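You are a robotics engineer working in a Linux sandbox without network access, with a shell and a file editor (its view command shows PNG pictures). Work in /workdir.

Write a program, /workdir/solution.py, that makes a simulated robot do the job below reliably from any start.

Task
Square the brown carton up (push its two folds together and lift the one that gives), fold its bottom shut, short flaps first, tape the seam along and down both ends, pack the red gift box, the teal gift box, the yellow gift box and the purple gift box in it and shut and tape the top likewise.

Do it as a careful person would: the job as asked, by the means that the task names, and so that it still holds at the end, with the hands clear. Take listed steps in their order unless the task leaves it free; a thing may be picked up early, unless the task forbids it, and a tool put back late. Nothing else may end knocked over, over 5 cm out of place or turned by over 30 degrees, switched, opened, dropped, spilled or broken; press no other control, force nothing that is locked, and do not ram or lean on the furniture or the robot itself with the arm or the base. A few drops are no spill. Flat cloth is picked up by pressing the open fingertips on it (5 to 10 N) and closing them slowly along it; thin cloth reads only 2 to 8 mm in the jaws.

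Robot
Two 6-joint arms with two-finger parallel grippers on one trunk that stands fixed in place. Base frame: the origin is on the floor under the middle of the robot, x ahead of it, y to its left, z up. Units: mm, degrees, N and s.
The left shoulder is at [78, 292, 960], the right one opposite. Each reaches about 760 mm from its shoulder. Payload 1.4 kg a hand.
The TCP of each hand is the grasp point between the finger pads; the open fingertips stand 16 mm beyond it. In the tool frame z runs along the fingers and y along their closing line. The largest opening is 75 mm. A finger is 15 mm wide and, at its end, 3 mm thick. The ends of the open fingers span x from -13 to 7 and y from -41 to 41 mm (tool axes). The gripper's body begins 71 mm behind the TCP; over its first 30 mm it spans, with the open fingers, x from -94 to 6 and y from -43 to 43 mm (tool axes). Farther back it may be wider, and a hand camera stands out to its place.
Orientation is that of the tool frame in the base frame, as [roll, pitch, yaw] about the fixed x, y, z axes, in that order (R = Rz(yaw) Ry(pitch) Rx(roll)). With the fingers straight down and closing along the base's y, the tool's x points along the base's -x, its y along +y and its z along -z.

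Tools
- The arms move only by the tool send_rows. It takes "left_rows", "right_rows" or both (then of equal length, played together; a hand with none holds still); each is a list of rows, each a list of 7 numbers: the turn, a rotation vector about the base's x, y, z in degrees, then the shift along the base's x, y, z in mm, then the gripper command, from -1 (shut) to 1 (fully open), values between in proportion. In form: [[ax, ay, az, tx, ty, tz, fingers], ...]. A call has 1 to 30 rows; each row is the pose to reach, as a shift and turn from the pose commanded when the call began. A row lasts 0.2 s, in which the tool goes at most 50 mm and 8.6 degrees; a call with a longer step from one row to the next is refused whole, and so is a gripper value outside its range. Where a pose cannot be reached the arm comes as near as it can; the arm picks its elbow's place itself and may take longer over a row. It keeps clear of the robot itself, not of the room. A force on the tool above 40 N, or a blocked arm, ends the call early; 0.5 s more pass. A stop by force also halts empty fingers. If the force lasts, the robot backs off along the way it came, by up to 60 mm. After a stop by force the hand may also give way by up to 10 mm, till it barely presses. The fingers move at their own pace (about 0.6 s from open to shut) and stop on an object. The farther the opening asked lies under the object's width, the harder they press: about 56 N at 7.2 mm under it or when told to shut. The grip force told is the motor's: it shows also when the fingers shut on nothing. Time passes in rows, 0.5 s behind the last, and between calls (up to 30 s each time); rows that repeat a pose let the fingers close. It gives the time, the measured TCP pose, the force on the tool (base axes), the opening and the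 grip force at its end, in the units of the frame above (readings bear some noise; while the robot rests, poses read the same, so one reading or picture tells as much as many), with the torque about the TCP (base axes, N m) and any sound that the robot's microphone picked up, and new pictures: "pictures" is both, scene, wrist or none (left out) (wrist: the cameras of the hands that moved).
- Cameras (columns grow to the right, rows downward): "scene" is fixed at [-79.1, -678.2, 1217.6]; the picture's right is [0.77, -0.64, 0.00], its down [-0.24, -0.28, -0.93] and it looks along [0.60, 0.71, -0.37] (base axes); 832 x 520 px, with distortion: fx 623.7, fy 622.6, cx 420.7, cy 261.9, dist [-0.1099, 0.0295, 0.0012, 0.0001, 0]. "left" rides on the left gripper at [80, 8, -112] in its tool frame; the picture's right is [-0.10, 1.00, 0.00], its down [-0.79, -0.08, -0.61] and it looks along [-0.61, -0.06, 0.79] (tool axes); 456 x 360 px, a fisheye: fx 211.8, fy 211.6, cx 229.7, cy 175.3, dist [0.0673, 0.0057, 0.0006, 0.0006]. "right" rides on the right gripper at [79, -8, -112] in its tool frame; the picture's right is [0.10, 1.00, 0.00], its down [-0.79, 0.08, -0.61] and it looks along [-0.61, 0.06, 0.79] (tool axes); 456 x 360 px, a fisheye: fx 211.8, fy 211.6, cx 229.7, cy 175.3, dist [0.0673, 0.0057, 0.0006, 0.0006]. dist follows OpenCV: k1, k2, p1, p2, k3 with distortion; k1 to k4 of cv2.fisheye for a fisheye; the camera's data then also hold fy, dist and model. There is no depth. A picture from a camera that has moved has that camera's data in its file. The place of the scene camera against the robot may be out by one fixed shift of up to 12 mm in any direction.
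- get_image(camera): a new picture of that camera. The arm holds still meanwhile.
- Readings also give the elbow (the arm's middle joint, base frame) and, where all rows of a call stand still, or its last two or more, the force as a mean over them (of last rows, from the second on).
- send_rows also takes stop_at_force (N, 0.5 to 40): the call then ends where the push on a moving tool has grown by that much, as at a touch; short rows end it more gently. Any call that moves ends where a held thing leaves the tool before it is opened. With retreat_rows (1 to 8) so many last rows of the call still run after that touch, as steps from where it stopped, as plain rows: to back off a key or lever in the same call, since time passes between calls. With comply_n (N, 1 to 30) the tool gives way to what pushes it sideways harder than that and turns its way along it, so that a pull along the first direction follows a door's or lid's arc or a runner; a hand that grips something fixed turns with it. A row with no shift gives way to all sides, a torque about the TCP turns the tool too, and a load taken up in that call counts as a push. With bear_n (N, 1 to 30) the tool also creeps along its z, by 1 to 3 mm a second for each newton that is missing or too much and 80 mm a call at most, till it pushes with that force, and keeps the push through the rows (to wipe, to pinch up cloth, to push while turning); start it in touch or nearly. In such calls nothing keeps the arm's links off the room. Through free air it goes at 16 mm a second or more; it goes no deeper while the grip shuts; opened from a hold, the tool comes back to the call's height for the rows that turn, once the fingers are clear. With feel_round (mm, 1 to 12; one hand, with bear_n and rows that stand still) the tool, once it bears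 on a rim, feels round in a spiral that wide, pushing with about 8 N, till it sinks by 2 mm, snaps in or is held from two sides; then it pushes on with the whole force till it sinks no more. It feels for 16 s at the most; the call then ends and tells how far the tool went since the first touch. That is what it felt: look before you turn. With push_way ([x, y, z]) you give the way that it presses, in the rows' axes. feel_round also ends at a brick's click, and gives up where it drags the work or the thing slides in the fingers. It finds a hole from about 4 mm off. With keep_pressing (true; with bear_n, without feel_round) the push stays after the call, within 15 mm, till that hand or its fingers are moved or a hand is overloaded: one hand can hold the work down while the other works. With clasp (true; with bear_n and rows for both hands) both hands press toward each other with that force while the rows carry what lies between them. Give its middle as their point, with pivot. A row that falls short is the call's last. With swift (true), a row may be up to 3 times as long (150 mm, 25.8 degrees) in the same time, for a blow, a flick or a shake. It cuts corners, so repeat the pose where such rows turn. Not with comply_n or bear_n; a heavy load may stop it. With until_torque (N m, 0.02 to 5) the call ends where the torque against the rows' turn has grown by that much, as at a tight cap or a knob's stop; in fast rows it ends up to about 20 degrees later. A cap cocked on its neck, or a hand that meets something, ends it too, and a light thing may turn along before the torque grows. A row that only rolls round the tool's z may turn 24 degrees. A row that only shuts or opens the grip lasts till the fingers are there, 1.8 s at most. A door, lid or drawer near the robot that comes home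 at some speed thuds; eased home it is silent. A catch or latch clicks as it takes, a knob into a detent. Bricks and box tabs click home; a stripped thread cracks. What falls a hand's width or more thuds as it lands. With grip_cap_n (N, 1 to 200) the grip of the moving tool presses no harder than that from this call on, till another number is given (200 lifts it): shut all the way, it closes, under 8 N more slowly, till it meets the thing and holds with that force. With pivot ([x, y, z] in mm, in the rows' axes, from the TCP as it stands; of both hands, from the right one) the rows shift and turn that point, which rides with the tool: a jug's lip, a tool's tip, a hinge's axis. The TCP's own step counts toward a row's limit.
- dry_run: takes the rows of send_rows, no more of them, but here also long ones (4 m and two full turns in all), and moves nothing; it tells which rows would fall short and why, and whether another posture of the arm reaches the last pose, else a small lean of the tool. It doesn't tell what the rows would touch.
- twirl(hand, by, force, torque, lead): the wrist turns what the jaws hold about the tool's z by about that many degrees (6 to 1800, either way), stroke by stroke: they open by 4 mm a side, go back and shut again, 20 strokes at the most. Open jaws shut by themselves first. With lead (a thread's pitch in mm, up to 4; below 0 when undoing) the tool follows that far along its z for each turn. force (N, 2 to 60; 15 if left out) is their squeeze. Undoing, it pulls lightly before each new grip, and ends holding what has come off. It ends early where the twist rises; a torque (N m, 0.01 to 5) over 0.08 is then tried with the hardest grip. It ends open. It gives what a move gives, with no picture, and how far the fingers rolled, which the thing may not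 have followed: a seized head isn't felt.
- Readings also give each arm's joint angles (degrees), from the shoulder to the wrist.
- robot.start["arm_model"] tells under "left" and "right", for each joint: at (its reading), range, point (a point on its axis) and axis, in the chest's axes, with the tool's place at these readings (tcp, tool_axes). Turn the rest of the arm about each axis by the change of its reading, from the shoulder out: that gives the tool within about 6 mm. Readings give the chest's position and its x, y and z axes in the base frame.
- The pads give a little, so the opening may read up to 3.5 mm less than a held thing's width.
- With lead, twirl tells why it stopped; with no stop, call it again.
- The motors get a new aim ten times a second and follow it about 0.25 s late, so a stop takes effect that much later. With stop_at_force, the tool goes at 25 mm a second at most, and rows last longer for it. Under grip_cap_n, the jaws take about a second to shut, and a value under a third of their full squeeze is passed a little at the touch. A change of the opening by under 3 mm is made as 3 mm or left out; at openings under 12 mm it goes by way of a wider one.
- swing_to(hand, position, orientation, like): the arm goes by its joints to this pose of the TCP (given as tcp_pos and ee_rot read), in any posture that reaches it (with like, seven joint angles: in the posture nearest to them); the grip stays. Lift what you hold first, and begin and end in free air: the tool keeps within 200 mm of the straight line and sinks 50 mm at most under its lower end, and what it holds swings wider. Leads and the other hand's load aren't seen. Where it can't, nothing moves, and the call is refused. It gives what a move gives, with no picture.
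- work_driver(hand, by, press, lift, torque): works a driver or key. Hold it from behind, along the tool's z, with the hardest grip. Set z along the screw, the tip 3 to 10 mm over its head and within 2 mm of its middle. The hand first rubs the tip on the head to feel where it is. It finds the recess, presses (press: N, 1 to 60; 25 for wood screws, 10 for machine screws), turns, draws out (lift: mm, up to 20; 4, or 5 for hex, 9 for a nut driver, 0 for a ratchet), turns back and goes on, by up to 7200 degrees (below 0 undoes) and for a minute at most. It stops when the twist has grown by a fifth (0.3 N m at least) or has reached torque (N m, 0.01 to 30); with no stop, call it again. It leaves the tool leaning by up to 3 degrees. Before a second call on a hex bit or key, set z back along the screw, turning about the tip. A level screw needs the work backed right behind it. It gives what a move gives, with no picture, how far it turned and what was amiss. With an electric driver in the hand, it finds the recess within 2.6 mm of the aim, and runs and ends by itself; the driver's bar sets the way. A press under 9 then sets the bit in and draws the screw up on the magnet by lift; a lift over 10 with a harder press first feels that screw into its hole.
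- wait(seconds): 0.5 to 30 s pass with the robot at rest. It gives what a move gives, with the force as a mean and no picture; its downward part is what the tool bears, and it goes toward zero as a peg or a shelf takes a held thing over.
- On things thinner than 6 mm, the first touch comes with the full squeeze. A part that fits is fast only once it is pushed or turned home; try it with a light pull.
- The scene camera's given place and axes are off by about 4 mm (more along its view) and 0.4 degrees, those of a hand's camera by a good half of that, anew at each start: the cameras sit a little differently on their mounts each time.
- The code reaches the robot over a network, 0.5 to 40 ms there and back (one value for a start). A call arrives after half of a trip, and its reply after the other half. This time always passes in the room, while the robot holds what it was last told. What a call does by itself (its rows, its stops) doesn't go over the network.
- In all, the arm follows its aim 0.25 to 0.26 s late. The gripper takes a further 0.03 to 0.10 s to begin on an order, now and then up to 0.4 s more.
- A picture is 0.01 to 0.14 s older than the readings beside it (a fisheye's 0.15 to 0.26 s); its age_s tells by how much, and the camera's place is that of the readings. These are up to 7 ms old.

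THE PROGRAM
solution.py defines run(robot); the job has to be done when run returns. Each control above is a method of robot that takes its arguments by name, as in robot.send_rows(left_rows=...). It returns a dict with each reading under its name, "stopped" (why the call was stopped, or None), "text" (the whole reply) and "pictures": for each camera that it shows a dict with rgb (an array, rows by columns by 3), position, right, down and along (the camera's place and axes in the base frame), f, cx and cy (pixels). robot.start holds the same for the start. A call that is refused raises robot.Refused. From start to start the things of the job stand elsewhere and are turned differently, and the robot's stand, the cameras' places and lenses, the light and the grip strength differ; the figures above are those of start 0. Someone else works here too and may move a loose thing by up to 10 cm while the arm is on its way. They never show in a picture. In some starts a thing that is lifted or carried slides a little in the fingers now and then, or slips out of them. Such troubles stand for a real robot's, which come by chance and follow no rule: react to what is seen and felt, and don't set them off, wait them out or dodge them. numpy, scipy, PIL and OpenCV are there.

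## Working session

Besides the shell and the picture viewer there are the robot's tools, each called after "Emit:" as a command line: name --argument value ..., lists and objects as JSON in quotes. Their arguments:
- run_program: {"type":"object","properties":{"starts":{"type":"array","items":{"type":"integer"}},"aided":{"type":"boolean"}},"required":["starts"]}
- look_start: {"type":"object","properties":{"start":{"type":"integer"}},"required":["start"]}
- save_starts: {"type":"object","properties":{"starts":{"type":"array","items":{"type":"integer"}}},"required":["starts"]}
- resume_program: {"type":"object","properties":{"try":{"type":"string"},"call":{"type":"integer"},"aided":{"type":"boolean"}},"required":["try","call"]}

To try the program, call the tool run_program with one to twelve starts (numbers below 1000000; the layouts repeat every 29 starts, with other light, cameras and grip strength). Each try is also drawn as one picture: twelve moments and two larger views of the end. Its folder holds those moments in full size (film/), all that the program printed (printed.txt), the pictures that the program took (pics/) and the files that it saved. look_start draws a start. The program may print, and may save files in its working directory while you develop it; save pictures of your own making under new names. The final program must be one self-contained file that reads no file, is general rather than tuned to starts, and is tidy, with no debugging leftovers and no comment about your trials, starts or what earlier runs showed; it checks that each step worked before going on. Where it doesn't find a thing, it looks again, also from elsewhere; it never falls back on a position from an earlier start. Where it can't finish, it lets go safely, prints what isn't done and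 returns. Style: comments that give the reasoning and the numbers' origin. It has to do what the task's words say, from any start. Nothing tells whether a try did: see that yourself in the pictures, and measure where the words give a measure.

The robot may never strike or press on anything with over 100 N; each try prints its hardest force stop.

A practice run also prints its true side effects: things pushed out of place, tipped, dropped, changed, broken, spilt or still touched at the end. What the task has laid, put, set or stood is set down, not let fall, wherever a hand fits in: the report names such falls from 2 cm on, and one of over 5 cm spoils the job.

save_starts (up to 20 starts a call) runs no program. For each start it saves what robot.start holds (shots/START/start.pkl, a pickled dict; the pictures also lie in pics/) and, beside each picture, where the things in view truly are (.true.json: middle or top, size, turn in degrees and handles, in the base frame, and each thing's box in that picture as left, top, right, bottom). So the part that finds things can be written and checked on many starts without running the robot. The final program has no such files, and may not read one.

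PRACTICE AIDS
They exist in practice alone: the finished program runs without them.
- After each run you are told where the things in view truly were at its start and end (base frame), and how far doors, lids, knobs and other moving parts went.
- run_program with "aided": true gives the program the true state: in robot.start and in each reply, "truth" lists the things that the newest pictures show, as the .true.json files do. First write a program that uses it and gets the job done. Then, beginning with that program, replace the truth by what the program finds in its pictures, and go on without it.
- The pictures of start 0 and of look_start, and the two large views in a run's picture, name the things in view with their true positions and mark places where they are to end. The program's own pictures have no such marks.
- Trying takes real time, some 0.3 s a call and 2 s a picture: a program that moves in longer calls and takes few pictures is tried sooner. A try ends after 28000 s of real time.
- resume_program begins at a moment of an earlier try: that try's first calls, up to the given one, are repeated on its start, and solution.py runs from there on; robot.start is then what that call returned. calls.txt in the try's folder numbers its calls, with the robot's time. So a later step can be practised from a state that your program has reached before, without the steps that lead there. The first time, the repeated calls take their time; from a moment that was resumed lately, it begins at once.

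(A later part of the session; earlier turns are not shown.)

```bash
cd /workdir && ls . src dev runs | head -150 && wc -l src/*
```

```text
.:
dev
pics
runs
shots
solution.py
src
start0

dev:
__pycache__
base.py
build.py
cal_13.pkl
cal_20.pkl
calfit.py
calfit2.py
crop.py
exp.py
fake.py
gs.py
gs2.py
gs3.py
gs4.py
gunkin.py
harness.py
job.py
kin.py
layouts.py
lib.py
m0.png
m1.png
m2.png
mont.py
ov.py
overlay.py
plan.py
prof.py
rig0.py
rig1.py
s.sh
st
states
t1.py
t2.py
t3.py
t4.py
t5.py
truecam.py
z.png

runs:
003_start0
004_start4
005_start4
006_start13
007_start13
008_start20
009_start20
010_start20
011_start20
012_start20
013_start20
014_start20
015_start20
016_start20
017_start20
018_start13
018_start4
019_start20
020_start20
021_start20
022_start20
023_start20
024_start20
025_start20
026_start20
027_start20
028_start20
029_start20
030_start20
031_start20
032_start20
033_start20
034_start20
035_start20
036_start20
037_start20
038_start20
039_start20
040_start20
041_start20
042_start20
043_start20
044_start20
045_start20
046_start20
047_start20
048_start20
049_start20
050_start20
051_start20
052_start20
053_start20
054_start20
055_start20
056_start20
057_start20
058_start20
059_start20
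060_start20
061_start20

src:
a_geometry.py
b_motion.py
c_things.py
f_steps.py
  272 src/a_geometry.py
  236 src/b_motion.py
  112 src/c_things.py
  493 src/f_steps.py
 1113 total
```

```bash
cd /workdir && cat src/a_geometry.py src/b_motion.py
```

```text
from collections import namedtuple
from functools import lru_cache

import cv2
import numpy as np
from scipy.ndimage import map_coordinates
from scipy.optimize import least_squares
from scipy.spatial.transform import Rotation

# ---------------------------------------------------------------- geometry (mm, degrees, N)

X, Y, Z = np.eye(3)
ZERO = np.zeros(3)
TABLE = 740.0


class Trouble(Exception):
    """A step did not go as planned."""


def sind(a):
    return np.sin(np.radians(a))


def cosd(a):
    return np.cos(np.radians(a))


def norm(v):
    return np.linalg.norm(v, axis=-1)


def unit(v):
    v = np.asarray(v, float)
    return v / norm(v)[..., None]


def wrap(a, period=360):
    return (a + period / 2) % period - period / 2


def angle(a, b):
    return np.degrees(np.arccos(np.clip((unit(a) * unit(b)).sum(-1), -1, 1)))


def heading(v):
    return np.degrees(np.arctan2(v[1], v[0]))


def turn(rotvec):
    return Rotation.from_rotvec(rotvec, degrees=True).as_matrix()


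def rotvec(R):
    return Rotation.from_matrix(R).as_rotvec(degrees=True)


def about(axis, a):
    """Turn about the base's axis number 0, 1 or 2; a may be an array."""
    i, j = (axis + 1) % 3, (axis + 2) % 3
    R = np.zeros(np.shape(a) + (3, 3))
    R[..., axis, axis] = 1
    R[..., i, i] = R[..., j, j] = cosd(a)
    R[..., j, i], R[..., i, j] = sind(a), -sind(a)
    return R


def yawed(a):
    return about(2, a)


def frame(z, x):
    """The orientation with this z axis whose x axis comes nearest to x."""
    z = unit(z)
    x = unit(x - z * np.dot(x, z))
    return np.array([x, np.cross(z, x), z]).T


class Block:
    """A cuboid, for keeping clear of things."""

    def __init__(self, centre, axes, size):
        self.centre, self.axes, self.half = np.array(centre, float), axes, np.array(size) / 2
        self.top = self.centre[2] + np.abs(axes[2]) @ self.half

    def distance(self, columns):
        centre, axes, half = (v.astype(columns.dtype) for v in (self.centre, self.axes, self.half))
        d = np.abs(axes.T @ (columns - centre[:, None])) - half[:, None]
        return np.sqrt((np.maximum(d, 0) ** 2).sum(0)) + np.minimum(d.max(0), 0)


# ---------------------------------------------------------------- the arms' model

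# Links and ranges as robot.start["arm_model"] gives them; its third joint is a dummy.
SIDE = {"left": -1, "right": 1}
OTHER = {"left": "right", "right": "left"}
LOW = np.array([-148, -88, 20, -88, 2, -118.0])  # the elbow is straight at 14
HIGH = np.array([173, 118, 175, 88, 178, 118.0])
UPPER_ARM, FOREARM, WRIST = np.array([0, 0, 264.0]), np.array([-60, 0, 245.0]), np.array([0.25, 0, 74.26])
HAND = np.array([44, 0, 166.0])  # from the last joint to the TCP
STIFFNESS = np.array([80, 80, 80, 10, 10, 10.0])  # N m per radian: motor torque over the joint's lag
TIP = np.array([0, 0, 16.0])
DOWN = np.diag([-1.0, 1, -1])


def shoulder(h):
    return np.array([60, -300.0 * SIDE[h], 960])


def chain(h, q):
    """For joint angles (..., 6): points on the joints, their axes, the TCP and its orientation."""
    s = SIDE[h]
    base = yawed(s * q[..., 0])
    upper, fore, wrist = (base @ about(1, q[..., 1:k].sum(-1)) for k in (2, 3, 4))
    R = wrist @ about(0, s * (q[..., 4] - 90)) @ yawed(s * q[..., 5])
    links = [0 * base[..., 0], 20.26 * base[..., 0], upper @ UPPER_ARM, fore @ FOREARM, wrist @ WRIST, 0 * base[..., 0]]
    points = shoulder(h) + np.cumsum(np.stack(links, -2), -2)
    axes = np.stack([s * base[..., 2]] + [base[..., 1]] * 3 + [s * wrist[..., 0], s * R[..., 2]], -2)
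    return points, axes, points[..., 5, :] + R @ HAND, R


def forward(h, q):
    return chain(h, q)[2:]


def inverse(h, p, R):
    """Joint angles for TCP poses, and how far they stay from the limits (below 0: out of reach)."""
    s = SIDE[h]
    c = p - R @ HAND - shoulder(h)
    swing = np.degrees(np.arctan2(c[..., 1], c[..., 0]))
    M = yawed(-swing) @ R
    pitch = wrap(np.degrees(np.arctan2(M[..., 0, 2], M[..., 2, 2])) - 110) + 110
    w = about(1, pitch) @ WRIST
    out, up = np.hypot(c[..., 0], c[..., 1]) - 20.26 - w[..., 0], c[..., 2] - w[..., 2]
    a, b, d = norm(UPPER_ARM), norm(FOREARM), np.hypot(out, up)
    bend = np.arccos(np.clip((d * d - a * a - b * b) / (2 * a * b), -1, 1))
    lift = np.degrees(np.arctan2(out, up) - np.arctan2(b * np.sin(bend), a + b * np.cos(bend)))
    elbow = np.degrees(bend + np.arctan2(-FOREARM[0], FOREARM[2]))
    lean = -np.degrees(np.arcsin(np.clip(M[..., 1, 2], -1, 1)))
    roll = np.degrees(np.arctan2(M[..., 1, 0], M[..., 1, 1]))
    q = np.stack([s * swing, lift, elbow, pitch - lift - elbow, 90 + s * lean, s * roll], -1)
    return q, np.minimum(np.minimum(q - LOW, HIGH - q).min(-1), (a + b - d) / 2)


def jacobian(h, q, point):
    """Motion of a tool point (m) and turn of the tool per radian of each joint, one joint a row."""
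    points, axes, p, R = chain(h, q)
    return np.hstack([np.cross(axes, p + R @ point - points) / 1000, axes])


@lru_cache
def hand_balls(h, opening):
    """The hand as balls (x, y, z, radius) in the tool frame, fingertips first.

    The fingers are wedges with a hollow -x side that thicken from 3 to 25 mm; then come the
    gripper's plate, its motor, and the camera on its bracket."""
    balls = []
    for z, back, thick in ((13, -6, 3), (4, -12, 4), (-6, -19, 7), (-16, -27, 10), (-29, -37, 16), (-42, -50, 22), (-57, -78, 25)):
        r = max(thick / 2, 3)
        across = np.linspace(back, 6 - r, int((6 - r - back) / max(1.3 * r, 7)) + 1 + (z < 10))
        balls += [(x, s * (opening + thick) / 2, z, r) for x in across for s in (-1, 1)]
    balls += [(x, y, -78, 11) for x in (-84, -64, -44, -24, -4) for y in (-34, 0, 34)] + [(-82, 0, -96, 14)]
    balls += [(-44, 0, z, 31) for z in (-108, -137, -166)]
    balls += [(5, 0, -130, 12), (30, 0, -135, 12), (55, 0, -135, 12), (86, -8 * SIDE[h], -120, 20)]
    return np.array(balls, float)


TIPS, FINGERS = 12, len(hand_balls("left", 0)) - 23  # balls of the last 25 mm, and of the whole fingers


def body(h, q, opening=0, held=()):
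    """Hand, held thing and arm as balls (..., n, 4) in the base frame."""
    points, axes, p, R = chain(h, q)
    hand = np.vstack([hand_balls(h, opening), *held])
    _, root, elbow, wrist, last, _ = np.moveaxis(points, -2, 0)
    motor = SIDE[h] * axes[..., 4, :]
    arm = [last - 72 * motor, last - 40 * motor, (last + wrist) / 2]
    arm += [wrist + f * (elbow - wrist) for f in np.arange(6) / 5] + [elbow + f * (root - elbow) for f in (0.25, 0.5)]
    centres = np.concatenate([p[..., None, :] + hand[:, :3] @ np.swapaxes(R, -1, -2), np.stack(arm, -2)], -2)
    radii = np.r_[hand[:, 3], 35, 33, 33, 36, 34, 34, 34, 34, 42, 38, 38]
    return np.concatenate([centres, np.broadcast_to(radii[:, None], centres.shape[:-1] + (1,))], -1)


def clearance(balls, blocks, enough=60.0):
    """Least distance of each set of balls from the blocks, up to `enough`."""
    flat = balls.reshape(-1, 4).T.astype(np.float32)
    least = np.full(flat.shape[1], enough, np.float32)
    for block in blocks:
        close = np.flatnonzero(flat[2] - flat[3] < block.top + enough)
        least[close] = np.minimum(least[close], block.distance(flat[:3, close]) - flat[3, close])
    return least.reshape(balls.shape[:-1]).min(-1).astype(float)


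def gap(a, b):
    """Least distance between two bodies; the thin fingertips are left out."""
    a, b = (v[..., v.reshape(-1, *v.shape[-2:])[0, :, 3] >= 5, :] for v in (a, b))
    a, b = ((v - [400, 0, 950, 0]).astype(np.float32) for v in (a, b))
    square = a[..., :3] @ np.swapaxes(-2 * b[..., :3], -1, -2)
    square += (a[..., :, None, :3] ** 2).sum(-1) + 1
    square += (b[..., None, :, :3] ** 2).sum(-1)
    return ((np.sqrt(square) - a[..., :, None, 3]).min(-2) - b[..., 3]).min(-1).astype(float)


def shortfall(value, want):
    return np.maximum(0, want - value) ** 2


def spread_orientations():
    """Tool orientations 5 degrees apart in direction (down to slightly up) and 12 in roll."""
    k = np.arange(900) + 0.5
    z, a = k / 720 - 1, k * 137.508
    directions = np.c_[np.sqrt(1 - z * z) * cosd(a), np.sqrt(1 - z * z) * sind(a), z]
    return np.concatenate([frame(d, np.array([-1, 0, -1.01])) @ yawed(np.arange(0, 360, 12)) for d in directions])


ORIENTATIONS = spread_orientations()
JITTER = turn(np.random.default_rng(0).normal(0, 3.5, (200, 3)) * (np.arange(200) > 0)[:, None])

# A place on a planned path: where the tool point is, how the hand has turned since the path's
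# start, and the blocks to keep clear of there: all of the hand, and all but its fingers.
Stop = namedtuple("Stop", "at turn blocks near", defaults=(np.eye(3), (), ()))
Choice = namedtuple("Choice", "R cost room balls variant")


def rank(h, stops, prefer, among=ORIENTATIONS, point=TIP, opening=0, want=12, other=None, keep=800):
    """Orientations for a path, best first: liked by prefer, well in reach and clear of things."""
    cost = prefer(among)
    among, cost = among[cost < cost.min() + 200], cost[cost < cost.min() + 200]
    solved = [inverse(h, s.at - s.turn @ among @ point, s.turn @ among) for s in stops]
    margin = np.min([m for _, m in solved], 0)
    cost = cost + shortfall(margin, 16) / 15 + 5 * shortfall(margin, 7)
    best = np.argsort(cost)[:keep]
    balls = np.stack([body(h, q[best], opening) for q, _ in solved], 1)
    room = np.min([np.minimum(clearance(balls[:, k, TIPS:], s.blocks), clearance(balls[:, k, FINGERS:], s.near))
                   for k, s in enumerate(stops)], 0)
    if other is not None:
        room = np.minimum(room, gap(balls, other).min(1) - 12)
    cost = cost[best] + shortfall(room, want) / 8
    order = np.argsort(cost)
    return Choice(among[best][order], cost[order], np.minimum(room, margin[best] - 4)[order], balls[order], np.zeros(len(order)))


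def merged(rankings):
    """One ranking from {variant of the path: its ranking}."""
    fields = [np.concatenate(f) for f in zip(*(r._replace(variant=r.variant + v) for v, r in rankings.items()))]
    order = np.argsort(fields[1])
    return Choice(*(f[order] for f in fields))


def choose(h, stops, prefer, **options):
    rough = rank(h, stops, prefer, **options)
    fine = rank(h, stops, prefer, **dict(options, among=JITTER @ rough.R[0]))
    note('choose', h, fine.cost[0], fine.room[0], fine.R[0].T[[0, 2]].round(2).tolist())  # DEV
    if fine.room[0] < -3:
        raise Trouble(f"the {h} hand finds no room to work")
    return fine.R[0]


def choose_both(left, right, want=28):
    """From two rankings over paths played together, the best pair that keeps the arms apart."""
    total = left.cost[:150, None] + right.cost[:150]
    best = (np.inf,)
    for i, j in zip(*np.unravel_index(np.argsort(total, axis=None)[:2500], total.shape)):
        if total[i, j] >= best[0]:
            break
        apart = gap(left.balls[i], right.balls[j]).min()
        best = min(best, (total[i, j] + shortfall(apart, want) / 8, i, j, apart))
    _, i, j, apart = best
    note('both', best, left.room[i], right.room[j], left.variant[i], right.variant[j], left.R[i].T[[0, 2]].round(2).tolist(), right.R[j].T[[0, 2]].round(2).tolist())  # DEV
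    if min(left.room[i], right.room[j], apart - 12) < -3:
        raise Trouble("the two hands find no room to work together")
    return {"left": left.R[i], "right": right.R[j]}, {"left": left.variant[i], "right": right.variant[j]}
# ---------------------------------------------------------------- moving the arms

# Where a hand is to be: its tool point `point` at `at`, turned as R, with the jaws `opening` mm
# apart (None: as they are), pushing with `force`.
Way = namedtuple("Way", "at R opening force point", defaults=(None, ZERO, TIP))
ROOM = [Block((700, 0, TABLE - 100), np.eye(3), (1000, 3000, 200)),
        Block((50, 0, 865), np.eye(3), (250, 870, 90)),  # the plate that carries the arms
        Block((400, 530, 1000), np.eye(3), (2000, 200, 2000))]  # the room's left wall
MAX_LAG = 90  # mm: a hand that trails its aim by over 100 mm counts as blocked


def together(moments):
    """[{hand: way}, ...] -> {hand: [way, ...]}"""
    return {h: [m[h] for m in moments] for h in moments[0]}


class Arms:
    """Moves the hands in true coordinates.

    The joints are springs, so a push is made by aiming each joint beyond its place by torque over
    stiffness. What friction and sag leave over is learnt from the readings as the move goes on."""

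    def __init__(self, robot):
        self.robot, self.reply = robot, robot.start
        self.offset = {h: np.zeros(6) for h in SIDE}  # true joint angle minus reading
        self.shift = {h: ZERO for h in SIDE}  # true place minus the model's
        self.opening = {h: self.reply[h + "_opening"] for h in SIDE}
        self.held = {h: () for h in SIDE}  # balls in the tool frame
        self.load = {h: (ZERO, 0.0) for h in SIDE}  # centre in the tool frame, weight
        self.heard = []
        self.sent, self.way, self.learnt = {}, {}, {}
        for h in SIDE:
            self.take_stock(h)

    def reading(self, h):
        R = Rotation.from_euler("xyz", self.reply[h + "_ee_rot"], degrees=True).as_matrix()
        return np.array(self.reply[h + "_tcp_pos"]), R

    def joints(self, h):
        return inverse(h, *self.reading(h))[0] + self.offset[h]

    def pose(self, h):
        p, R = forward(h, self.joints(h))
        return p + self.shift[h], R

    def at(self, h):
        p, R = self.pose(h)
        return p + R @ self.way[h].point

    def width(self, h):
        return self.reply[h + "_opening"]

    def body(self, h, q=None, opening=None):
        opening = self.width(h) if opening is None else opening
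        return body(h, self.joints(h) if q is None else q, opening, self.held[h]) + [*self.shift[h], 0]

    def solve(self, h, way):
        return inverse(h, way.at - way.R @ way.point - self.shift[h], way.R)

    def take_stock(self, h):
        self.sent[h] = inverse(h, *self.reading(h))[0]
        self.way[h] = Way(*self.pose(h), point=ZERO)
        self.learnt[h] = np.zeros(6)

    def torque(self, h, q, point, force):
        centre, weight = self.load[h]
        return jacobian(h, q, point)[:, :3] @ force + jacobian(h, q, centre)[:, 2] * weight

    def push(self, h):
        """The force with which the tool point presses, from the joints' lag, weighted by their friction."""
        q, point = self.joints(h), self.way[h].point
        torque = np.radians(self.sent[h] + self.offset[h] - q) * STIFFNESS - self.torque(h, q, point, ZERO)
        return np.linalg.lstsq(jacobian(h, q, point)[:, :3] / STIFFNESS[:, None], torque / STIFFNESS, rcond=None)[0]

    def command(self, h, way):
        q, margin = self.solve(h, way)
        if margin < -8:
            raise Trouble(f"a place is out of the {h} hand's reach")
        lag = np.degrees(self.torque(h, q, way.point, way.force) / STIFFNESS)
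        q = q + lag * MAX_LAG / max(MAX_LAG, norm(np.radians(lag) @ jacobian(h, q, ZERO)[:, :3]) * 1000)
        return np.clip(q - self.offset[h] + self.learnt[h], LOW + 1, HIGH - 1)

    def take(self, reply):
        self.reply = reply
        self.heard.append(str(reply.get("heard", "")))
        self.log()  # DEV

    def play(self, tracks, **options):
        """Send {hand: rows of six joint angles and the opening}."""
        for first in range(0, max(map(len, tracks.values())), 30):
            rows = {}
            for h, track in tracks.items():
                part = track[first:first + 30]
                (p0, R0), (p, R) = forward(h, self.sent[h]), forward(h, part[:, :6])
                rows[h + "_rows"] = np.c_[rotvec(R @ R0.T), p - p0, part[:, 6] / 37.5 - 1].tolist()
                self.sent[h], self.opening[h] = part[-1, :6], part[-1, 6]
            self.take(self.robot.send_rows(**rows, pictures="none", **options))
            reason = self.reply["stopped"] or next((key for key in self.reply if "out of reach" in key), None)
            if reason:
                note('CUT', reason, self.reply.get(reason))  # DEV
                self.regain()
                raise Trouble(f"a move was cut short: {reason}")

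    def regain(self):
        """Rows count from the robot's own aim, which a stop changes; swing_to sets it to a known one."""
        for h in SIDE:
            self.take_stock(h)
        for h in SIDE:
            p, R = forward(h, self.sent[h])
            try:
                self.take(self.robot.swing_to(hand=h, position=p.tolist(), like=np.insert(self.sent[h], 2, 0).tolist(),
                                              orientation=Rotation.from_matrix(R).as_euler("xyz", degrees=True).tolist()))
            except self.robot.Refused:
                continue

    def rows_between(self, h, a, b, pace):
        (p0, R0), (p1, R1) = forward(h, a), forward(h, b)
        return int(max(norm(p1 - p0) / pace, norm(rotvec(R1 @ R0.T)) / min(pace / 2, 6.5), np.abs(b - a).max() / 9)) + 1

    def go(self, paths, pace=15, learn=0.0, free=None, dwell=1, **options):
        """Straight moves through {hand: way or list of ways}, `pace` mm a row.

        Afterwards the share `learn` of the miss is added to later aims, except along free[hand],
        the direction in which the thing touched sets the place."""
        paths = {h: [w] if isinstance(w, Way) else w for h, w in paths.items()}
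        tracks = {h: [] for h in paths}
        last = {h: self.sent[h] for h in paths}
        for goals in zip(*paths.values()):
            goals = dict(zip(paths, goals))
            count = max(self.rows_between(h, last[h], self.command(h, w), pace) for h, w in goals.items())
            for h, b in goals.items():
                a = self.way[h]
                a = a._replace(at=a.at + a.R @ (b.point - a.point), point=b.point)
                jump, spin = last[h] - self.command(h, a), rotvec(b.R @ a.R.T)
                if b.opening is not None:
                    self.opening[h] = b.opening
                for f in np.arange(1, count + 1) / count:
                    way = b._replace(at=a.at + f * (b.at - a.at), R=turn(f * spin) @ a.R, force=a.force + f * (b.force - a.force))
                    last[h] = self.command(h, way) + (1 - f) * jump
                    tracks[h].append([*last[h], self.opening[h]])
                self.way[h] = b
        self.play({h: np.array(t + t[-1:] * dwell) for h, t in tracks.items()}, **options)
        for h in paths if learn else ():
            way, normal = self.way[h], (free or {}).get(h, ZERO)
            miss = way.at - self.at(h)
            miss = np.r_[(miss - normal * (miss @ normal)) / 1000, np.radians(rotvec(way.R @ self.pose(h)[1].T))]
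            step = np.linalg.solve(jacobian(h, self.joints(h), way.point).T, miss)
            self.learnt[h] = np.clip(self.learnt[h] + learn * np.degrees(step), -9, 9)

    def settle(self, paths, within=2.0, **options):
        """Go, and correct until the hands are where they should be."""
        for _ in range(3):
            self.go(paths, learn=0.85, **options)
            paths = {h: self.way[h] for h in paths}
            if max(norm(w.at - self.at(h)) for h, w in paths.items()) < within:
                break

    def relax(self, *hands):
        for h in hands or SIDE:
            self.learnt[h] = np.zeros(6)

    def wait(self, seconds):
        self.take(self.robot.wait(seconds=seconds))

    def route(self, h, a, b, opening, blocks, other):
        """A path in joint space by two random via points: (cost, least room, its joints)."""
        rng, f = np.random.default_rng(0), np.linspace(0, 1, 9)[1:, None]

        def judge(vias):
            knots = np.concatenate([np.broadcast_to(a, vias[:, :1].shape), vias, np.broadcast_to(b, vias[:, :1].shape)], 1)
            q = (knots[:, :-1, None] + f * np.diff(knots, axis=1)[:, :, None]).reshape(len(vias), -1, 6)
            balls = self.body(h, q, opening)
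            room = np.minimum(clearance(balls, blocks), gap(balls, other) - 10)
            stride = np.abs(np.diff(knots, axis=1) * [1, 1, 1, 0.6, 0.6, 0.5]).max(-1)
            cost = ((shortfall(room, 30) / 60 + shortfall(room, 8) + 1) * np.repeat(stride + 3, 8, 1)).sum(1)
            k = cost.argmin()
            return cost[k], room[k].min(), vias[k], knots[k], room[k]

        straight = a + np.outer([1 / 3, 2 / 3], b - a)
        raised = [np.array([a, b]) + [0, -lift, 0, 0, 0, 0] for lift in (6, 12, 20, 30)]
        best = judge(straight[None])
        if best[1] < 25:
            best = judge(np.clip([straight, *raised], LOW + 4, HIGH - 4))
            for spread in (16, 12, 8, 6, 4, 25, 12, 6):
                if spread == 25 and best[1] > 8:
                    break
                noise = rng.normal(0, spread, (40, 2, 6)) * (np.arange(40) > 0)[:, None, None]
                best = judge(np.clip(best[2] + noise, LOW + 4, HIGH - 4))
        return best[0], best[1] - min(best[4][-1], self.room(h, a, opening, blocks, other), 6), best[3]

    def room(self, h, q, opening, blocks, other):
        balls = self.body(h, q, opening)
        return min(clearance(balls, blocks), gap(balls, other) - 10)

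    def travel(self, goals, blocks, pace=42):
        """Free moves to {hand: way} that keep clear of the blocks and of the other arm."""
        self.relax(*goals)
        start = {h: self.joints(h) for h in SIDE}
        end = {h: np.clip(self.solve(h, w)[0], LOW + 2, HIGH - 2) for h, w in goals.items()}
        wide = {h: max(self.width(h), w.opening or 0) for h, w in goals.items()}
        plans = []
        for order in {tuple(goals), tuple(goals)[::-1]} if len(goals) > 1 else [tuple(goals)]:
            now, plan = dict(start), {}
            for h in order:
                plan[h] = self.route(h, start[h], end[h], wide[h], blocks, self.body(OTHER[h], now[OTHER[h]]))
                now[h] = end[h]
            plans.append(plan)
        plan = min(plans, key=lambda p: (sum(r[0] for r in p.values()), tuple(p)))
        note('travel', {h: (round(r[0]), round(r[1])) for h, r in plan.items()})  # DEV
        if min(r[1] for r in plan.values()) < -4:
            raise Trouble("no free way for the hands")
        tracks = {}
        for h, (_, _, knots) in plan.items():
            self.way[h] = goals[h]
            knots = [self.sent[h]] + [self.command(h, Way(*self.true_pose(h, q), point=ZERO)) for q in (*knots[1:3], end[h])]
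            legs = [np.linspace(a, b, self.rows_along(h, a, b, pace) + 1)[1:] for a, b in zip(knots, knots[1:])]
            opening = self.opening[h] if goals[h].opening is None else goals[h].opening
            tracks[h] = np.vstack(legs + [knots[-1]])
            tracks[h] = np.c_[tracks[h], np.full(len(tracks[h]), opening)]
        if len(tracks) == 2:  # both at once where that keeps them apart too
            count = max(map(len, tracks.values()))
            both = {h: t[np.minimum(np.arange(count), len(t) - 1)] for h, t in tracks.items()}
            apart = gap(*(self.body(h, t[:, :6] + self.offset[h], wide[h]) for h, t in both.items()))
            if apart.min() > min(40, apart[0] - 1, apart[-1] - 1):
                return self.play(both)
        for h, track in tracks.items():
            self.play({h: track})

    def true_pose(self, h, q):
        p, R = forward(h, q)
        return p + self.shift[h], R

    def rows_along(self, h, a, b, pace):
        p, R = forward(h, np.linspace(a, b, 9))
        spin = norm(rotvec(R[1:] @ np.swapaxes(R[:-1], 1, 2))).max()
        return int(8 * max(norm(np.diff(p, axis=0)).max() / pace, spin / min(pace / 4, 8))) + 1
```

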